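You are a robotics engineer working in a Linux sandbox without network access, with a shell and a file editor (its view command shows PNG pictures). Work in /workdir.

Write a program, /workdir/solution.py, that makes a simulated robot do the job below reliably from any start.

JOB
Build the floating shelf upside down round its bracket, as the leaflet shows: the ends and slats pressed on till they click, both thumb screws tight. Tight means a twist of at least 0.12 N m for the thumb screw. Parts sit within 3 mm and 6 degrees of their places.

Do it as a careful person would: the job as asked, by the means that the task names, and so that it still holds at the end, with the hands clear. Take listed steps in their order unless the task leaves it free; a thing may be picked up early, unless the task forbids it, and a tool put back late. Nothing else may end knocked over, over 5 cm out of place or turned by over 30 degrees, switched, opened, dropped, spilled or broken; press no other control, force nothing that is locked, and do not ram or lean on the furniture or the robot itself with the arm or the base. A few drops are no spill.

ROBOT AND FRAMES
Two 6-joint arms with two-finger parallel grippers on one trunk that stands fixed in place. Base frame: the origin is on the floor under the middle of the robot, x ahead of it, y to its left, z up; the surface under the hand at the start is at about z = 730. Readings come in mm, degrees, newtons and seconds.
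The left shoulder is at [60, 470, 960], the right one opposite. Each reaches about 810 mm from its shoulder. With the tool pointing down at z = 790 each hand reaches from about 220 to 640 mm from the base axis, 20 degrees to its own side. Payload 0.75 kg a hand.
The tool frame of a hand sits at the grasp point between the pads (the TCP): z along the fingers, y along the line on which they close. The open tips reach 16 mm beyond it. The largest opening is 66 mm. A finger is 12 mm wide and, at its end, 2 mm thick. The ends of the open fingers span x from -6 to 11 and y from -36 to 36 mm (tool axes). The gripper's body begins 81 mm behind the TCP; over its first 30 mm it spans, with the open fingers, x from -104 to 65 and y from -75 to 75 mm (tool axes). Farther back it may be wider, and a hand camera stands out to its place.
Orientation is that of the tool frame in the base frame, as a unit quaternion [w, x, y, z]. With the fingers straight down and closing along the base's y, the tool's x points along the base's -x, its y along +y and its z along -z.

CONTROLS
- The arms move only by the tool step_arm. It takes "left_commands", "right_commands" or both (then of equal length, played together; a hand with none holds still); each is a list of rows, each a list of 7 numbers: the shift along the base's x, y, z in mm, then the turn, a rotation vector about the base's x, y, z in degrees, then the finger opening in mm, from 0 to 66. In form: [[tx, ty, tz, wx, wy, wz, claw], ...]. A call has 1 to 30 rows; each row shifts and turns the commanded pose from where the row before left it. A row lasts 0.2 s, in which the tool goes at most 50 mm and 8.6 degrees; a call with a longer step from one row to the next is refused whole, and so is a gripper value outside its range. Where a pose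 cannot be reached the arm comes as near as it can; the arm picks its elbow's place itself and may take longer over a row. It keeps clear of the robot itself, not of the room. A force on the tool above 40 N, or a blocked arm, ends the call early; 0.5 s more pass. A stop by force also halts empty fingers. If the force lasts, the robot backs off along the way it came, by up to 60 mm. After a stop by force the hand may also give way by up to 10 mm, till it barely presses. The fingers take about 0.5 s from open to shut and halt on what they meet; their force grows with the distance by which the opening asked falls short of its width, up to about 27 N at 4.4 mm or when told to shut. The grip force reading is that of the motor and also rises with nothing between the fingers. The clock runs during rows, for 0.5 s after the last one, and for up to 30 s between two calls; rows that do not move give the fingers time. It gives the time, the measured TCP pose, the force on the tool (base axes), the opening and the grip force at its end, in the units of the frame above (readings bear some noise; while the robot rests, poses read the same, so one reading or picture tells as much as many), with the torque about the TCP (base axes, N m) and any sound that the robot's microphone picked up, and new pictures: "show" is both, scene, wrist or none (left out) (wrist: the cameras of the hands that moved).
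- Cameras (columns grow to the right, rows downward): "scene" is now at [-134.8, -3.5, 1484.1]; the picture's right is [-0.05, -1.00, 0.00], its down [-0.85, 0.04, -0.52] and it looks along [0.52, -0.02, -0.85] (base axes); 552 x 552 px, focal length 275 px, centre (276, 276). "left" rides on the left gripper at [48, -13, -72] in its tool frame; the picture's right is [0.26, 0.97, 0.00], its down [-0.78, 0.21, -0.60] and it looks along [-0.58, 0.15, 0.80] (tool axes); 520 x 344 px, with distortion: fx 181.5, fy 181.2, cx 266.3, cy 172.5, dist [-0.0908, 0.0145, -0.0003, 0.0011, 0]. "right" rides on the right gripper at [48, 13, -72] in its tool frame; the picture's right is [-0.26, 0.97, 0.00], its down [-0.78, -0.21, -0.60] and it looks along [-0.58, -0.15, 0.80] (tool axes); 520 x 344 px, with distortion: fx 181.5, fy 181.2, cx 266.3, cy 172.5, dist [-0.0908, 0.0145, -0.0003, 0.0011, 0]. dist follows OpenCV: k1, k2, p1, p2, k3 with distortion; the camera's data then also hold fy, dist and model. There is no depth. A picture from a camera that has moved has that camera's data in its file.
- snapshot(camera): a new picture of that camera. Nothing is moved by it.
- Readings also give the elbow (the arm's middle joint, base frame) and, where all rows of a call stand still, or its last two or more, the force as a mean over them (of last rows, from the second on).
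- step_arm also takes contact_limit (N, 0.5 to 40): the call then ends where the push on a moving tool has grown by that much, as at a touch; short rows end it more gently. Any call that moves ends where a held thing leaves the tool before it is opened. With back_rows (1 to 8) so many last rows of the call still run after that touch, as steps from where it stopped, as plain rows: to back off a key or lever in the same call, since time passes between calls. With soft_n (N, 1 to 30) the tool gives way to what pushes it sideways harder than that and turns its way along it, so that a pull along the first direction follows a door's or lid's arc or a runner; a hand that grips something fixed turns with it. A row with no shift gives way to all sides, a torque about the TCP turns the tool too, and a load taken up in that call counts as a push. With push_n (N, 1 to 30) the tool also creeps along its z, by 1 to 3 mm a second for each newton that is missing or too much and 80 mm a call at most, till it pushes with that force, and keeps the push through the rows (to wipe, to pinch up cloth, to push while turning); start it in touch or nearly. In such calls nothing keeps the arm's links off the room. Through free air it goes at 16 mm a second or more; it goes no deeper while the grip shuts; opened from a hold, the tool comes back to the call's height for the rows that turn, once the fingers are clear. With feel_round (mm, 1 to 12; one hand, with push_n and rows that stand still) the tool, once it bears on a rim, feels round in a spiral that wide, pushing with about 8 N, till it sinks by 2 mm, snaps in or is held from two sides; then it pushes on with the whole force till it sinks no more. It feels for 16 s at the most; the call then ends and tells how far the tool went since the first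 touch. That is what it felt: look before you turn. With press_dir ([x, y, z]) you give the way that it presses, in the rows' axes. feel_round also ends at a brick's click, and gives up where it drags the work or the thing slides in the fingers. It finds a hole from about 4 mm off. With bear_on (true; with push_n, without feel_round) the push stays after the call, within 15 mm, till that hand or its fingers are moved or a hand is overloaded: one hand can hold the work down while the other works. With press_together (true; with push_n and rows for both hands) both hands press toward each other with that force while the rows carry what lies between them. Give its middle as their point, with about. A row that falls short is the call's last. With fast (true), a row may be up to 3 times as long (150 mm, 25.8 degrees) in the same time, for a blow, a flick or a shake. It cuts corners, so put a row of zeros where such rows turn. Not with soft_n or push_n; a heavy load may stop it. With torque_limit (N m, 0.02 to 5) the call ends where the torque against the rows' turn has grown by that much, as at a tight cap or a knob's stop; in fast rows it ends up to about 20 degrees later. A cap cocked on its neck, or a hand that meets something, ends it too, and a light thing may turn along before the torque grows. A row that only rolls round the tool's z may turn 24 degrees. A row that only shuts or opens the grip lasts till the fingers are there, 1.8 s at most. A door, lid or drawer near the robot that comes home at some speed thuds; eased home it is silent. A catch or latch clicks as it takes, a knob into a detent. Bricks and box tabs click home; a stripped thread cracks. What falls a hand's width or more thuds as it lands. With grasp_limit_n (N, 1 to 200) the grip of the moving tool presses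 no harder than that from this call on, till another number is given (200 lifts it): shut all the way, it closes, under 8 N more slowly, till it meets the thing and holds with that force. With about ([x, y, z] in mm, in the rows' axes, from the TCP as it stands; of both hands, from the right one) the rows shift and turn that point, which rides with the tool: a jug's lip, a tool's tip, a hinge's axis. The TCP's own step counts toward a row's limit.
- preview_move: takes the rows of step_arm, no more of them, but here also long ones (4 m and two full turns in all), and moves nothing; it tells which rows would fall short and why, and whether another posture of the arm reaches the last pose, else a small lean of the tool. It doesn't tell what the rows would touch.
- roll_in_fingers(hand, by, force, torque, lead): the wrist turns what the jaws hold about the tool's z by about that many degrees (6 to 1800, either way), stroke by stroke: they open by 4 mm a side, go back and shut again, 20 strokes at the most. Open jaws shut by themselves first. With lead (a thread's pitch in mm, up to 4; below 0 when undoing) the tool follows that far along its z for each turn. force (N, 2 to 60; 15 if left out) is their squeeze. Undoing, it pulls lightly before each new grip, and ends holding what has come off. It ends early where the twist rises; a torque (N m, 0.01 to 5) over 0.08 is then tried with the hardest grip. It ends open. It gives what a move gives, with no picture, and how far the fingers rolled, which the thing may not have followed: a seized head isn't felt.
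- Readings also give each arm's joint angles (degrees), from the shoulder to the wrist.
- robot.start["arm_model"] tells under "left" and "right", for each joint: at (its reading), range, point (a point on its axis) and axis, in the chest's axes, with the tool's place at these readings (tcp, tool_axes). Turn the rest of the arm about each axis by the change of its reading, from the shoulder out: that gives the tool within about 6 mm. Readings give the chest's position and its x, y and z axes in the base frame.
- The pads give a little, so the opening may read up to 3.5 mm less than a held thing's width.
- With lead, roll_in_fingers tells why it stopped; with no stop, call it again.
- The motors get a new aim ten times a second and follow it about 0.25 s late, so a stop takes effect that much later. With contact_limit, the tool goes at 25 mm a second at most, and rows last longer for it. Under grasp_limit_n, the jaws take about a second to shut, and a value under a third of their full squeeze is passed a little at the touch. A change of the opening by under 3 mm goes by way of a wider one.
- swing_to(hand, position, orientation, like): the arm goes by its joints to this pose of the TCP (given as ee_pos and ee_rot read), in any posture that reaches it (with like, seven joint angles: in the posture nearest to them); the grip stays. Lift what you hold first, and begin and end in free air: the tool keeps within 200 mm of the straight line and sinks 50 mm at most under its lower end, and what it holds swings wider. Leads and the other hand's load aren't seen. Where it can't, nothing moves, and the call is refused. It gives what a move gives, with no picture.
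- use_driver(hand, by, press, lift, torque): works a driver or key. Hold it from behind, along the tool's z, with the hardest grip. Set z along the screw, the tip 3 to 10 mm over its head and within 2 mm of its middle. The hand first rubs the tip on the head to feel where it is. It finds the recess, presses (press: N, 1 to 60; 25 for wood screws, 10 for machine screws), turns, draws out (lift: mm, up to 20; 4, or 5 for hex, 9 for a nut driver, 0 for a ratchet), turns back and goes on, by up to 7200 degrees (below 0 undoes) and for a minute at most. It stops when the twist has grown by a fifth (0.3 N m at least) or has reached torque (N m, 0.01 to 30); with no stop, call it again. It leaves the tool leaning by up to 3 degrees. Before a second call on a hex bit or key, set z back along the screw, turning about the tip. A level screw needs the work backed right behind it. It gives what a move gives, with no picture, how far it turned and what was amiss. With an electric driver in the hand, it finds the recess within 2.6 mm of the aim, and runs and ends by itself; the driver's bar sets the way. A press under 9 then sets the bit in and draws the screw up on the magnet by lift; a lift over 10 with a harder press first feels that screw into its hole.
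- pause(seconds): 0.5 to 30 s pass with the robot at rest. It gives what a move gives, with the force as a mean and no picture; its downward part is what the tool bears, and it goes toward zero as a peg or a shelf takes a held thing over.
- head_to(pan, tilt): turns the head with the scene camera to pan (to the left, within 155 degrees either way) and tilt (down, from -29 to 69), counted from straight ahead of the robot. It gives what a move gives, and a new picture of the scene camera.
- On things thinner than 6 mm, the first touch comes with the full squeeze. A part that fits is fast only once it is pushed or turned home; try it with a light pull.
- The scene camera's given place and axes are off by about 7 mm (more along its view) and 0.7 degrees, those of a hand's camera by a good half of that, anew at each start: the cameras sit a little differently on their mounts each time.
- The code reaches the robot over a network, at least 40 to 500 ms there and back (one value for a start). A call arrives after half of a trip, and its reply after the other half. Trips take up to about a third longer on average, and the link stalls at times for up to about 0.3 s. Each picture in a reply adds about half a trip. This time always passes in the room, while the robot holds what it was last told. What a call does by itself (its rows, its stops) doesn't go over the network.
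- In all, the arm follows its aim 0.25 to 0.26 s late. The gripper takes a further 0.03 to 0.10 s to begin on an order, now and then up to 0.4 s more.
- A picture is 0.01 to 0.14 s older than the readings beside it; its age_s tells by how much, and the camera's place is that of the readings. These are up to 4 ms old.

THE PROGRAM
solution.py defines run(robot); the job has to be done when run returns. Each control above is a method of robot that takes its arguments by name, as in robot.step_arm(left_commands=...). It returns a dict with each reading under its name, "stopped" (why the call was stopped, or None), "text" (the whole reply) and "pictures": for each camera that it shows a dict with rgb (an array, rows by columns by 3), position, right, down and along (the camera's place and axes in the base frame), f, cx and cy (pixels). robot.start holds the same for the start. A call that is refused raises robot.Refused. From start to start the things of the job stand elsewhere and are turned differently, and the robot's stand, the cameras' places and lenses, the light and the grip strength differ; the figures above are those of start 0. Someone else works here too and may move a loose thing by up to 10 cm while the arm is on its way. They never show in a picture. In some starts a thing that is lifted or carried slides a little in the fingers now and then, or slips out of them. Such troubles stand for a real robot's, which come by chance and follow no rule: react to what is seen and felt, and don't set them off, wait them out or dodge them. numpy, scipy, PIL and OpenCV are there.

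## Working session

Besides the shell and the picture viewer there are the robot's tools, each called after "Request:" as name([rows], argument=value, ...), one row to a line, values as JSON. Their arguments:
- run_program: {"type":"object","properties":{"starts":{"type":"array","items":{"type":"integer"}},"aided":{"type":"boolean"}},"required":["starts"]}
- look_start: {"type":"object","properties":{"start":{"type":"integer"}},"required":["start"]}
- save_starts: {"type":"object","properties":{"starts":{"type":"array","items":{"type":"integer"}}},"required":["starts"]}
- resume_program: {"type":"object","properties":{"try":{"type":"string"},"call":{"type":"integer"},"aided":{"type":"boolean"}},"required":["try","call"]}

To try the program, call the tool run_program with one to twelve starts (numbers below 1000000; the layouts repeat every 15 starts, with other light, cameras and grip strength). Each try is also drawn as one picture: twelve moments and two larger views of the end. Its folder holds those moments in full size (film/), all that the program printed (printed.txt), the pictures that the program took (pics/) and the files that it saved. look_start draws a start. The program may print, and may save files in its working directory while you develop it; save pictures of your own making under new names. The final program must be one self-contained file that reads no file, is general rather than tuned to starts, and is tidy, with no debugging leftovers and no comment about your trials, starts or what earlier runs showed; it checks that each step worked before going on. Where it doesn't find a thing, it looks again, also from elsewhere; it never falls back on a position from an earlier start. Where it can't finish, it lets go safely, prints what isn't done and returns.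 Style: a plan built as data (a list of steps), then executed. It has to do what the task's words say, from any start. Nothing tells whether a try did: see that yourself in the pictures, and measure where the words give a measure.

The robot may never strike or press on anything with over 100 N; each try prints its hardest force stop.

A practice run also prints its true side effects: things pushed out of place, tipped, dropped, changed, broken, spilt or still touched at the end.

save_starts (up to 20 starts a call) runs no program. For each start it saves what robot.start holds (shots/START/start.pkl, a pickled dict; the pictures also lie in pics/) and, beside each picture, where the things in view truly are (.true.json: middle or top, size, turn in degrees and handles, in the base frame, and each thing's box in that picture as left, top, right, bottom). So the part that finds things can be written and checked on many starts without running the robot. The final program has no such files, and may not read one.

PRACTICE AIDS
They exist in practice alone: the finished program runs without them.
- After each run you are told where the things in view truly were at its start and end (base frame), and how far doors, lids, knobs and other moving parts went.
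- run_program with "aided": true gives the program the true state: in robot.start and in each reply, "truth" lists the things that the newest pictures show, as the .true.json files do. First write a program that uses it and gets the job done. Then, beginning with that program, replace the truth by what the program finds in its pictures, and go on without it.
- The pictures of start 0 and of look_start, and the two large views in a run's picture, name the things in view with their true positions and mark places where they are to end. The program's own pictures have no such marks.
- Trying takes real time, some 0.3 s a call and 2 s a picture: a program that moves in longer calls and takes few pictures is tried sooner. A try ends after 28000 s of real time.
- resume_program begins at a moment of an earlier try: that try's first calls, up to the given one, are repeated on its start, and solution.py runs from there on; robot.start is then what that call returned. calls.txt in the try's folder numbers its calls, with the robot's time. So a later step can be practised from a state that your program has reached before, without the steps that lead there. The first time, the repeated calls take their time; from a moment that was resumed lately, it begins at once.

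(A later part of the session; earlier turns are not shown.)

Request:
run_program(starts=[5002,307,305,303,310,311,308,314,313,301,302,304], aided=true)

```text
start 5002: the program ran to its end; ended at 1695 s after 984 calls; force stops 0; side effects: none; picture: runs/049_start5002/film.png
truly, at the start (base frame, mm): notched rib middle [381.0, 175.0, 757.0], turned 118.0 degrees; notched rib middle [371.0, 240.0, 757.0], turned 89.0 degrees; notched rib middle [404.0, 278.0, 757.0], turned -92.0 degrees; long spar middle [475.0, 115.0, 755.0], turned 0.0 degrees; wall bracket middle [376.0, -70.0, 754.0], turned -93.0 degrees; shelf end piece middle [547.0, 161.0, 758.0], turned 86.0 degrees; shelf end piece middle [515.0, 245.0, 758.0], turned -88.0 degrees; plain slat middle [475.0, -438.0, 754.0], turned 0.0 degrees; drilled slat middle [475.0, -348.0, 754.0], turned 0.0 degrees; thumb screw middle [645.0, 294.0, 754.0], turned 131.0 degrees; floating shelf parts board middle [475.0, -100.0, 746.0], turned -90.0 degrees; shelf top panel middle [574.0, -100.0, 763.0], turned -90.0 degrees
truly, at the end (base frame, mm): long spar middle [479.0, -68.0, 765.0], turned -90.0 degrees; wall bracket middle [474.0, -68.0, 764.0], turned -90.0 degrees; shelf end piece middle [480.0, 95.0, 768.0], turned 90.0 degrees; shelf end piece middle [479.0, -231.0, 768.0], turned -90.0 degrees; plain slat middle [507.0, -68.0, 784.0], turned -90.0 degrees; drilled slat middle [451.0, -68.0, 784.0], turned -90.0 degrees; thumb screw middle [452.0, 42.0, 783.0], turned -112.0 degrees; thumb screw middle [451.0, -178.0, 783.0], turned -158.0 degrees; round foot middle [570.0, -595.0, 739.0], turned -90.0 degrees; finial collar middle [570.0, -675.0, 735.0], turned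 -90.0 degrees
Could not slide the panel within reach of both hands: pretended
Could not slide the panel within reach of both hands: pretended
Could not slide the panel within reach of both hands: pretended
Could not slide the panel within reach of both hands: pretended
Could not slide the panel within reach of both hands: pretended
The shelf is built, and both thumb screws are tight.

start 307: the program ran to its end; ended at 2116 s after 1076 calls; force stops 0; side effects: none; picture: runs/049_start307/film.png
truly, at the start (base frame, mm): notched rib middle [381.0, 175.0, 757.0], turned 118.0 degrees; notched rib middle [371.0, 240.0, 757.0], turned 89.0 degrees; notched rib middle [404.0, 278.0, 757.0], turned -92.0 degrees; long spar middle [475.0, 115.0, 755.0], turned 0.0 degrees; wall bracket middle [376.0, -70.0, 754.0], turned -93.0 degrees; shelf end piece middle [547.0, 161.0, 758.0], turned 86.0 degrees; shelf end piece middle [515.0, 245.0, 758.0], turned -88.0 degrees; plain slat middle [475.0, -438.0, 754.0], turned 0.0 degrees; drilled slat middle [475.0, -348.0, 754.0], turned 0.0 degrees; thumb screw middle [655.0, 234.0, 743.0], turned 12.0 degrees; thumb screw middle [645.0, 294.0, 754.0], turned 131.0 degrees; floating shelf parts board middle [475.0, -100.0, 746.0], turned -90.0 degrees; shelf top panel middle [574.0, -100.0, 763.0], turned -90.0 degrees
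truly, at the end (base frame, mm): notched rib middle [490.0, -127.0, 762.0], turned -92.0 degrees; notched rib middle [492.0, -67.0, 762.0], turned 88.0 degrees; notched rib middle [495.0, -8.0, 762.0], turned 88.0 degrees; wall bracket middle [487.0, -67.0, 764.0], turned -92.0 degrees; shelf end piece middle [486.0, -231.0, 768.0], turned -92.0 degrees; shelf end piece middle [498.0, 95.0, 768.0], turned -92.0 degrees; plain slat middle [471.0, -74.0, 789.0], turned -92.0 degrees; drilled slat middle [475.0, -348.0, 754.0], turned 0.0 degrees; thumb screw middle [655.0, 234.0, 743.0], turned 12.0 degrees; thumb screw middle [645.0, 294.0, 754.0], turned 131.0 degrees; round foot middle [570.0, -595.0, 739.0], turned -90.0 degrees; finial collar middle [570.0, -675.0, 735.0], turned -90.0 degrees; tapered stem middle [660.0, -595.0, 741.0], turned -90.0 degrees
Could not set the plain slat on its dowels: the right arm was stopped: stopped in row 17 (right hand): the held thing left the tool; the commanded pose is now the measured one
Could not find the parts: not found: plain slat
Could not find the parts: not found: plain slat
Could not find the parts: not found: plain slat
Could not find the parts: not found: plain slat
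Could not set the plain slat on its dowels: the fingers missed the plain slat
Could not find the parts: not found: plain slat
Could not find the parts: not found: plain slat
Could not find the parts: not found: plain slat
Could not find the parts: not found: plain slat
Could not find the parts: not found: plain slat
Could not find the parts: not found: plain slat
Could not find the parts: not found: plain slat
Could not find the parts: not found: plain slat
Not done: find the parts; line the bracket up; set the plain slat on its dowels; press the plain slat till it clicks; set the drilled slat on its dowels; press the drilled slat till it clicks; push the bracket flush; put the right thumb screw in; tighten the right thumb screw; put the left thumb screw in; tighten the left thumb screw

start 305: the program ran to its end; ended at 3501 s after 1715 calls; force stops 0; side effects: fs rib1 on the floor; picture: runs/049_start305/film.png
truly, at the start (base frame, mm): notched rib middle [474.0, 41.0, 757.0], turned -162.0 degrees; notched rib middle [280.0, 69.0, 736.0], turned -119.0 degrees; notched rib middle [391.0, 353.0, 757.0], turned 86.0 degrees; long spar middle [475.0, 215.0, 755.0], turned 0.0 degrees; wall bracket middle [373.0, 0.0, 754.0], turned -90.0 degrees; shelf end piece middle [515.0, 285.0, 758.0], turned -92.0 degrees; shelf end piece middle [515.0, 345.0, 758.0], turned -88.0 degrees; plain slat middle [475.0, -338.0, 754.0], turned 0.0 degrees; drilled slat middle [475.0, -248.0, 754.0], turned 0.0 degrees; thumb screw middle [465.0, 405.0, 743.0], turned -159.0 degrees; thumb screw middle [656.0, 198.0, 745.0], turned 4.0 degrees; floating shelf parts board middle [475.0, 0.0, 746.0], turned -90.0 degrees; shelf top panel middle [574.0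, 0.0, 763.0], turned -90.0 degrees; floating shelf leaflet middle [797.0, 91.0, 863.0], turned -91.0 degrees
truly, at the end (base frame, mm): notched rib middle [477.0, -91.0, 762.0], turned 91.0 degrees; notched rib middle [264.0, 146.0, 6.0], turned 59.0 degrees; notched rib middle [476.0, -32.0, 762.0], turned -89.0 degrees; long spar middle [475.0, 215.0, 755.0], turned 0.0 degrees; wall bracket middle [363.0, -52.0, 754.0], turned -88.0 degrees; shelf end piece middle [515.0, 285.0, 758.0], turned -92.0 degrees; shelf end piece middle [515.0, 345.0, 758.0], turned -88.0 degrees; plain slat middle [475.0, -338.0, 754.0], turned 0.0 degrees; drilled slat middle [475.0, -248.0, 754.0], turned 0.0 degrees; round foot middle [570.0, -495.0, 739.0], turned -90.0 degrees; finial collar middle [570.0, -575.0, 735.0], turned -90.0 degrees; ball bead middle [570.0, -665.0, 744.0], turned -90.0 degrees; spacer ring middle [570.0, -745.0, 734.0], turned -90.0 degrees
Could not set the right rib in its groove: the right arm was stopped: stopped in row 9 (right hand): the held thing left the tool; the commanded pose is now the measured one
Could not find the parts: not found: rib
Could not find the parts: not found: rib
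Could not find the parts: not found: rib
Could not find the parts: not found: rib
Could not set the left rib in its groove: no hand can bring the rib to its place
Could not find the parts: not found: rib
Could not find the parts: not found: rib
Could not find the parts: not found: rib
Could not set the left rib in its groove: no hand can bring the rib to its place
Could not set the left rib in its groove: no hand can bring the rib to its place
Could not find the parts: not found: rib
Could not find the parts: not found: rib
Could not set the left rib in its groove: no hand can bring the rib to its place
Could not set the left rib in its groove: no hand can bring the rib to its place
Could not find the parts: not found: rib
Could not find the parts: not found: rib
Could not find the parts: not found: rib
Could not set the left rib in its groove: the rib is not where it was
Could not find the parts: not found: rib
Could not find the parts: not found: rib
Could not find the parts: not found: rib
Could not set the left rib in its groove: no hand can bring the rib to its place
Could not find the parts: not found: rib
Could not set the left rib in its groove: no hand can bring the rib to its place
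Could not find the parts: not found: rib
Could not find the parts: not found: rib
Could not find the parts: not found: rib
Not done: set the left rib in its groove; set the spar across the ribs; set the right end on its dowels; press the right end till it clicks; set the left end on its dowels; press the left end till it clicks; slide the bracket through the spar; line the bracket up; set the plain slat on its dowels; press the plain slat till it clicks; set the drilled slat on its dowels; press the drilled slat till it clicks; push the bracket flush; put the right thumb screw in; tighten the right thumb screw; put the left thumb screw in; tighten the left thumb screw

start 303: the program ran to its end; ended at 1802 s after 1255 calls; force stops 0; side effects: none; picture: runs/049_start303/film.png
truly, at the start (base frame, mm): notched rib middle [370.0, 270.0, 757.0], turned -87.0 degrees; notched rib middle [466.0, 103.0, 757.0], turned 16.0 degrees; notched rib middle [409.0, 355.0, 757.0], turned 148.0 degrees; long spar middle [451.0, 219.0, 755.0], turned 180.0 degrees; wall bracket middle [373.0, 0.0, 754.0], turned -90.0 degrees; shelf end piece middle [515.0, 285.0, 758.0], turned -92.0 degrees; shelf end piece middle [555.0, 369.0, 758.0], turned 36.0 degrees; plain slat middle [475.0, -338.0, 754.0], turned 0.0 degrees; drilled slat middle [475.0, -248.0, 754.0], turned 0.0 degrees; thumb screw middle [450.0, 179.0, 754.0], turned 173.0 degrees; thumb screw middle [659.0, 238.0, 743.0], turned 8.0 degrees; floating shelf parts board middle [475.0, 0.0, 746.0], turned -90.0 degrees; shelf top panel middle [574.0, 0.0, 763.0], turned -90.0 degrees
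truly, at the end (base frame, mm): long spar middle [481.0, -33.0, 765.0], turned -90.0 degrees; wall bracket middle [476.0, -33.0, 764.0], turned -89.0 degrees; shelf end piece middle [481.0, -196.0, 768.0], turned 91.0 degrees; plain slat middle [508.0, -32.0, 784.0], turned -90.0 degrees; drilled slat middle [452.0, -33.0, 784.0], turned 90.0 degrees; thumb screw middle [452.0, 77.0, 783.0], turned -17.0 degrees; round foot middle [570.0, -495.0, 739.0], turned -90.0 degrees; finial collar middle [570.0, -575.0, 735.0], turned -90.0 degrees; ball bead middle [570.0, -665.0, 744.0], turned -90.0 degrees
Could not slide the bracket through the spar: the bracket's arms did not go through the windows
Could not set the drilled slat on its dowels: the right arm was stopped: stopped in row 8 (right hand): the held thing left the tool; the commanded pose is now the measured one
The shelf is built, and both thumb screws are tight.

start 310: the program ran to its end; ended at 1341 s after 825 calls; force stops 0; side effects: none; picture: runs/049_start310/film.png
truly, at the start (base frame, mm): notched rib middle [370.0, 270.0, 757.0], turned -87.0 degrees; notched rib middle [349.0, 185.0, 757.0], turned 91.0 degrees; notched rib middle [378.0, 366.0, 757.0], turned -93.0 degrees; long spar middle [475.0, 215.0, 755.0], turned 0.0 degrees; wall bracket middle [441.0, -4.0, 751.0], turned -90.0 degrees; shelf end piece middle [490.0, 253.0, 758.0], turned -102.0 degrees; shelf end piece middle [515.0, 345.0, 758.0], turned -88.0 degrees; plain slat middle [475.0, -338.0, 754.0], turned 0.0 degrees; drilled slat middle [475.0, -248.0, 754.0], turned 0.0 degrees; thumb screw middle [696.0, 369.0, 745.0], turned 42.0 degrees; thumb screw middle [329.0, 146.0, 754.0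], turned -98.0 degrees; floating shelf parts board middle [475.0, 0.0, 746.0], turned -90.0 degrees; shelf top panel middle [574.0, 0.0, 763.0], turned -90.0 degrees
truly, at the end (base frame, mm): long spar middle [479.0, -32.0, 765.0], turned -89.0 degrees; wall bracket middle [474.0, -33.0, 764.0], turned -89.0 degrees; shelf end piece middle [482.0, -195.0, 768.0], turned 91.0 degrees; shelf end piece middle [476.0, 131.0, 768.0], turned -89.0 degrees; plain slat middle [507.0, -31.0, 784.0], turned -89.0 degrees; drilled slat middle [451.0, -33.0, 784.0], turned 91.0 degrees; thumb screw middle [453.0, -143.0, 783.0], turned 66.0 degrees; thumb screw middle [449.0, 77.0, 783.0], turned -50.0 degrees; round foot middle [570.0, -495.0, 739.0], turned -90.0 degrees; finial collar middle [570.0, -575.0, 735.0], turned -90.0 degrees; ball bead middle [570.0, -665.0, 744.0], turned -90.0 degrees
The shelf is built, and both thumb screws are tight.

start 311: the program ran to its end; ended at 1674 s after 852 calls; force stops 0; side effects: none; picture: runs/049_start311/film.png
truly, at the start (base frame, mm): notched rib middle [320.0, 170.0, 757.0], turned -87.0 degrees; notched rib middle [324.0, 218.0, 757.0], turned -90.0 degrees; notched rib middle [482.0, 293.0, 757.0], turned -77.0 degrees; long spar middle [425.0, 115.0, 755.0], turned 0.0 degrees; wall bracket middle [323.0, -100.0, 754.0], turned -90.0 degrees; shelf end piece middle [465.0, 185.0, 758.0], turned -92.0 degrees; shelf end piece middle [465.0, 245.0, 758.0], turned -88.0 degrees; plain slat middle [425.0, -438.0, 754.0], turned 0.0 degrees; drilled slat middle [425.0, -348.0, 754.0], turned 0.0 degrees; thumb screw middle [649.0, 252.0, 745.0], turned -99.0 degrees; thumb screw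 middle [569.0, 195.0, 758.0], turned -90.0 degrees; floating shelf parts board middle [425.0, -100.0, 746.0], turned -90.0 degrees; shelf top panel middle [524.0, -100.0, 763.0], turned -90.0 degrees
truly, at the end (base frame, mm): long spar middle [437.0, -57.0, 765.0], turned -95.0 degrees; wall bracket middle [432.0, -56.0, 764.0], turned -95.0 degrees; shelf end piece middle [422.0, -218.0, 768.0], turned -96.0 degrees; shelf end piece middle [453.0, 106.0, 768.0], turned -96.0 degrees; plain slat middle [465.0, -59.0, 784.0], turned -95.0 degrees; drilled slat middle [409.0, -54.0, 784.0], turned -95.0 degrees; thumb screw middle [420.0, 56.0, 783.0], turned 0.0 degrees; thumb screw middle [399.0, -163.0, 783.0], turned 135.0 degrees; round foot middle [520.0, -595.0, 739.0], turned -90.0 degrees; finial collar middle [520.0, -675.0, 735.0], turned -90.0 degrees; tapered stem middle [610.0, -595.0, 741.0], turned -90.0 degrees; candle cup middle [610.0, -675.0, 747.0], turned -90.0 degrees
Could not stand the thumb screws safely: the thumb screw is not seen in its place
The shelf is built, and both thumb screws are tight.

start 308: the program ran to its end; ended at 1711 s after 1066 calls; force stops 0; side effects: none; picture: runs/049_start308/film.png
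truly, at the start (base frame, mm): notched rib middle [464.0, 191.0, 757.0], turned -179.0 degrees; notched rib middle [374.0, 168.0, 757.0], turned -90.0 degrees; notched rib middle [348.0, 247.0, 757.0], turned -103.0 degrees; long spar middle [475.0, 65.0, 755.0], turned 0.0 degrees; wall bracket middle [373.0, -150.0, 754.0], turned -90.0 degrees; shelf end piece middle [494.0, 110.0, 758.0], turned -92.0 degrees; shelf end piece middle [530.0, 214.0, 758.0], turned -35.0 degrees; plain slat middle [475.0, -488.0, 754.0], turned 0.0 degrees; drilled slat middle [475.0, -398.0, 754.0], turned 0.0 degrees; thumb screw middle [451.0, -75.0, 754.0], turned 0.0 degrees; thumb screw middle [639.0, 179.0, 758.0], turned -93.0 degrees; floating shelf parts board middle [475.0, -150.0, 746.0], turned -90.0 degrees; shelf top panel middle [574.0, -150.0, 763.0], turned -90.0 degrees
truly, at the end (base frame, mm): wall bracket middle [471.0, -156.0, 764.0], turned -89.0 degrees; shelf end piece middle [473.0, 7.0, 768.0], turned -89.0 degrees; plain slat middle [503.0, -155.0, 784.0], turned -89.0 degrees; drilled slat middle [447.0, -156.0, 784.0], turned 91.0 degrees; thumb screw middle [446.0, -46.0, 783.0], turned 148.0 degrees; thumb screw middle [449.0, -266.0, 783.0], turned 95.0 degrees; round foot middle [570.0, -645.0, 739.0], turned -90.0 degrees; finial collar middle [570.0, -725.0, 735.0], turned -90.0 degrees
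Could not stand the thumb screws safely: the thumb screw is not seen in its place
The shelf is built, and both thumb screws are tight.

start 314: the program ran to its end; ended at 1743 s after 1009 calls; force stops 0; side effects: none; picture: runs/049_start314/film.png
truly, at the start (base frame, mm): notched rib middle [326.0, 262.0, 757.0], turned -67.0 degrees; notched rib middle [231.0, 277.0, 736.0], turned -119.0 degrees; notched rib middle [339.0, 318.0, 757.0], turned 80.0 degrees; long spar middle [425.0, 165.0, 755.0], turned 0.0 degrees; wall bracket middle [323.0, -50.0, 754.0], turned -90.0 degrees; shelf end piece middle [433.0, 19.0, 758.0], turned 9.0 degrees; shelf end piece middle [453.0, 330.0, 758.0], turned -57.0 degrees; plain slat middle [425.0, -388.0, 754.0], turned 0.0 degrees; drilled slat middle [425.0, -298.0, 754.0], turned 0.0 degrees; thumb screw middle [554.0, 210.0, 757.0], turned -107.0 degrees; thumb screw middle [399.0, 115.0, 754.0], turned 2.0 degrees; floating shelf parts board middle [425.0, -50.0, 746.0], turned -90.0 degrees; shelf top panel middle [524.0, -50.0, 763.0], turned -90.0 degrees
truly, at the end (base frame, mm): long spar middle [452.0, -31.0, 765.0], turned -93.0 degrees; wall bracket middle [446.0, -31.0, 764.0], turned -93.0 degrees; shelf end piece middle [443.0, -194.0, 768.0], turned -93.0 degrees; shelf end piece middle [460.0, 132.0, 768.0], turned -93.0 degrees; plain slat middle [479.0, -33.0, 784.0], turned -93.0 degrees; drilled slat middle [423.0, -30.0, 784.0], turned -93.0 degrees; thumb screw middle [429.0, 80.0, 783.0], turned -160.0 degrees; thumb screw middle [418.0, -140.0, 783.0], turned 164.0 degrees; round foot middle [520.0, -545.0, 739.0], turned -90.0 degrees; finial collar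 middle [520.0, -625.0, 735.0], turned -90.0 degrees; ball bead middle [520.0, -715.0, 744.0], turned -90.0 degrees; tapered stem middle [610.0, -545.0, 741.0], turned -90.0 degrees; candle cup middle [610.0, -625.0, 747.0], turned -90.0 degrees
Could not set the drilled slat on its dowels: the right arm was stopped: stopped in row 3 (right hand): the held thing left the tool; the commanded pose is now the measured one
Could not make sure of the panel's place: the panel is not where it was
Could not line the bracket up: no hand reaches the bracket
The shelf is built, and both thumb screws are tight.

start 313: the program ran to its end; ended at 1480 s after 861 calls; force stops 0; side effects: none; picture: runs/049_start313/film.png
truly, at the start (base frame, mm): notched rib middle [304.0, 120.0, 757.0], turned 9.0 degrees; notched rib middle [322.0, 218.0, 757.0], turned 111.0 degrees; notched rib middle [378.0, 266.0, 757.0], turned -93.0 degrees; long spar middle [460.0, 56.0, 755.0], turned -93.0 degrees; wall bracket middle [373.0, -100.0, 754.0], turned -90.0 degrees; shelf end piece middle [525.0, 287.0, 758.0], turned -95.0 degrees; shelf end piece middle [547.0, 207.0, 758.0], turned 72.0 degrees; plain slat middle [475.0, -438.0, 754.0], turned 0.0 degrees; drilled slat middle [475.0, -348.0, 754.0], turned 0.0 degrees; thumb screw middle [605.0, 148.0, 754.0], turned -9.0 degrees; thumb screw middle [638.0, 299.0, 754.0], turned -89.0 degrees; floating shelf parts board middle [475.0, -100.0, 746.0], turned -90.0 degrees; shelf top panel middle [574.0, -100.0, 763.0], turned -90.0 degrees
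truly, at the end (base frame, mm): wall bracket middle [476.0, -46.0, 764.0], turned -96.0 degrees; shelf end piece middle [500.0, 116.0, 768.0], turned -97.0 degrees; shelf end piece middle [462.0, -208.0, 768.0], turned 83.0 degrees; plain slat middle [509.0, -49.0, 784.0], turned -97.0 degrees; drilled slat middle [453.0, -43.0, 784.0], turned -97.0 degrees; thumb screw middle [440.0, -152.0, 783.0], turned 123.0 degrees; thumb screw middle [466.0, 66.0, 783.0], turned -107.0 degrees; round foot middle [570.0, -595.0, 739.0], turned -90.0 degrees; finial collar middle [570.0, -675.0, 735.0], turned -90.0 degrees
The shelf is built, and both thumb screws are tight.

start 301: the program ran to its end; ended at 1750 s after 1014 calls; force stops 0; side effects: none; picture: runs/049_start301/film.png
truly, at the start (base frame, mm): notched rib middle [415.0, 118.0, 757.0], turned 180.0 degrees; notched rib middle [324.0, 368.0, 757.0], turned -90.0 degrees; notched rib middle [305.0, 402.0, 757.0], turned -91.0 degrees; long spar middle [425.0, 265.0, 755.0], turned 0.0 degrees; wall bracket middle [323.0, 50.0, 754.0], turned -90.0 degrees; shelf end piece middle [318.0, 329.0, 758.0], turned -90.0 degrees; shelf end piece middle [465.0, 395.0, 758.0], turned -88.0 degrees; plain slat middle [425.0, -288.0, 754.0], turned 0.0 degrees; drilled slat middle [425.0, -198.0, 754.0], turned 0.0 degrees; thumb screw middle [414.0, 232.0, 754.0], turned 92.0 degrees; thumb screw middle [513.0, 439.0, 754.0], turned -55.0 degrees; floating shelf parts board middle [425.0, 50.0, 746.0], turned -90.0 degrees; shelf top panel middle [524.0, 50.0, 763.0], turned -90.0 degrees; floating shelf leaflet middle [752.0, 94.0, 863.0], turned -96.0 degrees
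truly, at the end (base frame, mm): long spar middle [443.0, 13.0, 765.0], turned 96.0 degrees; wall bracket middle [438.0, 12.0, 764.0], turned -84.0 degrees; shelf end piece middle [461.0, -150.0, 768.0], turned -83.0 degrees; plain slat middle [471.0, 16.0, 784.0], turned -84.0 degrees; drilled slat middle [415.0, 9.0, 784.0], turned 96.0 degrees; thumb screw middle [403.0, 119.0, 783.0], turned -146.0 degrees; thumb screw middle [427.0, -100.0, 783.0], turned -86.0 degrees; round foot middle [520.0, -445.0, 739.0], turned -90.0 degrees; finial collar middle [520.0, -525.0, 735.0], turned -90.0 degrees; ball bead middle [520.0, -615.0, 744.0], turned -90.0 degrees; spacer ring middle [520.0, -695.0, 734.0], turned -90.0 degrees; candle cup middle [610.0, -525.0, 747.0], turned -90.0 degrees; tapered stem middle [610.0, -445.0, 741.0], turned -90.0 degrees
The shelf is built, and both thumb screws are tight.

start 302: the program ran to its end; ended at 1346 s after 906 calls; force stops 0; side effects: none; picture: runs/049_start302/film.png
truly, at the start (base frame, mm): notched rib middle [370.0, 270.0, 757.0], turned -87.0 degrees; notched rib middle [374.0, 318.0, 757.0], turned -90.0 degrees; notched rib middle [378.0, 366.0, 757.0], turned -93.0 degrees; long spar middle [443.0, 221.0, 755.0], turned -178.0 degrees; wall bracket middle [373.0, 0.0, 754.0], turned -90.0 degrees; shelf end piece middle [515.0, 285.0, 758.0], turned -92.0 degrees; shelf end piece middle [555.0, 358.0, 758.0], turned 32.0 degrees; plain slat middle [475.0, -338.0, 754.0], turned 0.0 degrees; drilled slat middle [475.0, -248.0, 754.0], turned 0.0 degrees; thumb screw middle [484.0, 104.0, 754.0], turned -85.0 degrees; thumb screw middle [619.0, 295.0, 758.0], turned -90.0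 degrees; floating shelf parts board middle [475.0, 0.0, 746.0], turned -90.0 degrees; shelf top panel middle [574.0, 0.0, 763.0], turned -90.0 degrees
truly, at the end (base frame, mm): long spar middle [487.0, -16.0, 765.0], turned -91.0 degrees; wall bracket middle [482.0, -16.0, 764.0], turned -91.0 degrees; shelf end piece middle [483.0, -178.0, 768.0], turned 89.0 degrees; shelf end piece middle [490.0, 148.0, 768.0], turned 89.0 degrees; plain slat middle [515.0, -16.0, 784.0], turned -91.0 degrees; drilled slat middle [459.0, -15.0, 784.0], turned -91.0 degrees; thumb screw middle [456.0, -125.0, 783.0], turned -123.0 degrees; thumb screw middle [461.0, 95.0, 783.0], turned -13.0 degrees; round foot middle [570.0, -495.0, 739.0], turned -90.0 degrees; finial collar middle [570.0, -575.0, 735.0], turned -90.0 degrees; ball bead middle [570.0, -665.0, 744.0], turned -90.0 degrees; tapered stem middle [660.0, -495.0, 741.0], turned -90.0 degrees; candle cup middle [660.0, -575.0, 747.0], turned -90.0 degrees; spacer ring middle [570.0, -745.0, 734.0], turned -90.0 degrees
The shelf is built, and both thumb screws are tight.

start 304: the program ran to its end; ended at 1492 s after 906 calls; force stops 0; side effects: none; picture: runs/049_start304/film.png
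truly, at the start (base frame, mm): notched rib middle [436.0, 264.0, 757.0], turned 120.0 degrees; notched rib middle [374.0, 318.0, 757.0], turned -90.0 degrees; notched rib middle [378.0, 366.0, 757.0], turned -93.0 degrees; long spar middle [278.0, 230.0, 736.0], turned 89.0 degrees; wall bracket middle [373.0, 0.0, 754.0], turned -90.0 degrees; shelf end piece middle [485.0, 130.0, 758.0], turned 173.0 degrees; shelf end piece middle [515.0, 345.0, 758.0], turned -88.0 degrees; plain slat middle [475.0, -338.0, 754.0], turned 0.0 degrees; drilled slat middle [475.0, -248.0, 754.0], turned 0.0 degrees; thumb screw middle [520.0, 225.0, 754.0], turned -153.0 degrees; thumb screw middle [656.0, 243.0, 745.0], turned 27.0 degrees; floating shelf parts board middle [475.0, 0.0, 746.0], turned -90.0 degrees; shelf top panel middle [574.0, 0.0, 763.0], turned -90.0 degrees
truly, at the end (base frame, mm): wall bracket middle [480.0, -24.0, 764.0], turned -92.0 degrees; shelf end piece middle [479.0, -187.0, 768.0], turned -92.0 degrees; shelf end piece middle [489.0, 139.0, 768.0], turned -92.0 degrees; plain slat middle [512.0, -25.0, 784.0], turned -92.0 degrees; drilled slat middle [456.0, -23.0, 784.0], turned -92.0 degrees; thumb screw middle [453.0, -133.0, 783.0], turned -106.0 degrees; thumb screw middle [459.0, 87.0, 783.0], turned 56.0 degrees; round foot middle [570.0, -495.0, 739.0], turned -90.0 degrees; finial collar middle [570.0, -575.0, 735.0], turned -90.0 degrees; ball bead middle [570.0, -665.0, 744.0], turned -90.0 degrees
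The shelf is built, and both thumb screws are tight.
```

```bash
cd /workdir; ls; wc -l src/*; du -sh /workdir; ls runs | tail -20
```

```text
dev
pics
runs
shots
solution.py
src
src_038
src_040
src_041
src_048
src_049
src_old1
start0
   122 src/a_math.py
   126 src/b_shapes.py
    52 src/c_parts.py
   243 src/d_vision.py
    61 src/e_kinematics.py
   192 src/f_arm.py
   212 src/g_scene.py
   352 src/h_planning.py
   435 src/i1_finding.py
   181 src/i2_looking.py
   321 src/j_handling.py
   499 src/k_seating.py
   266 src/m_plan.py
  3062 total
4.1G	/workdir
048_start225
048_start226
048_start230
048_start232
048_start238
048_start4000
048_start4001
048_start4500
049_start301
049_start302
049_start303
049_start304
049_start305
049_start307
049_start308
049_start310
049_start311
049_start313
049_start314
049_start5002
```

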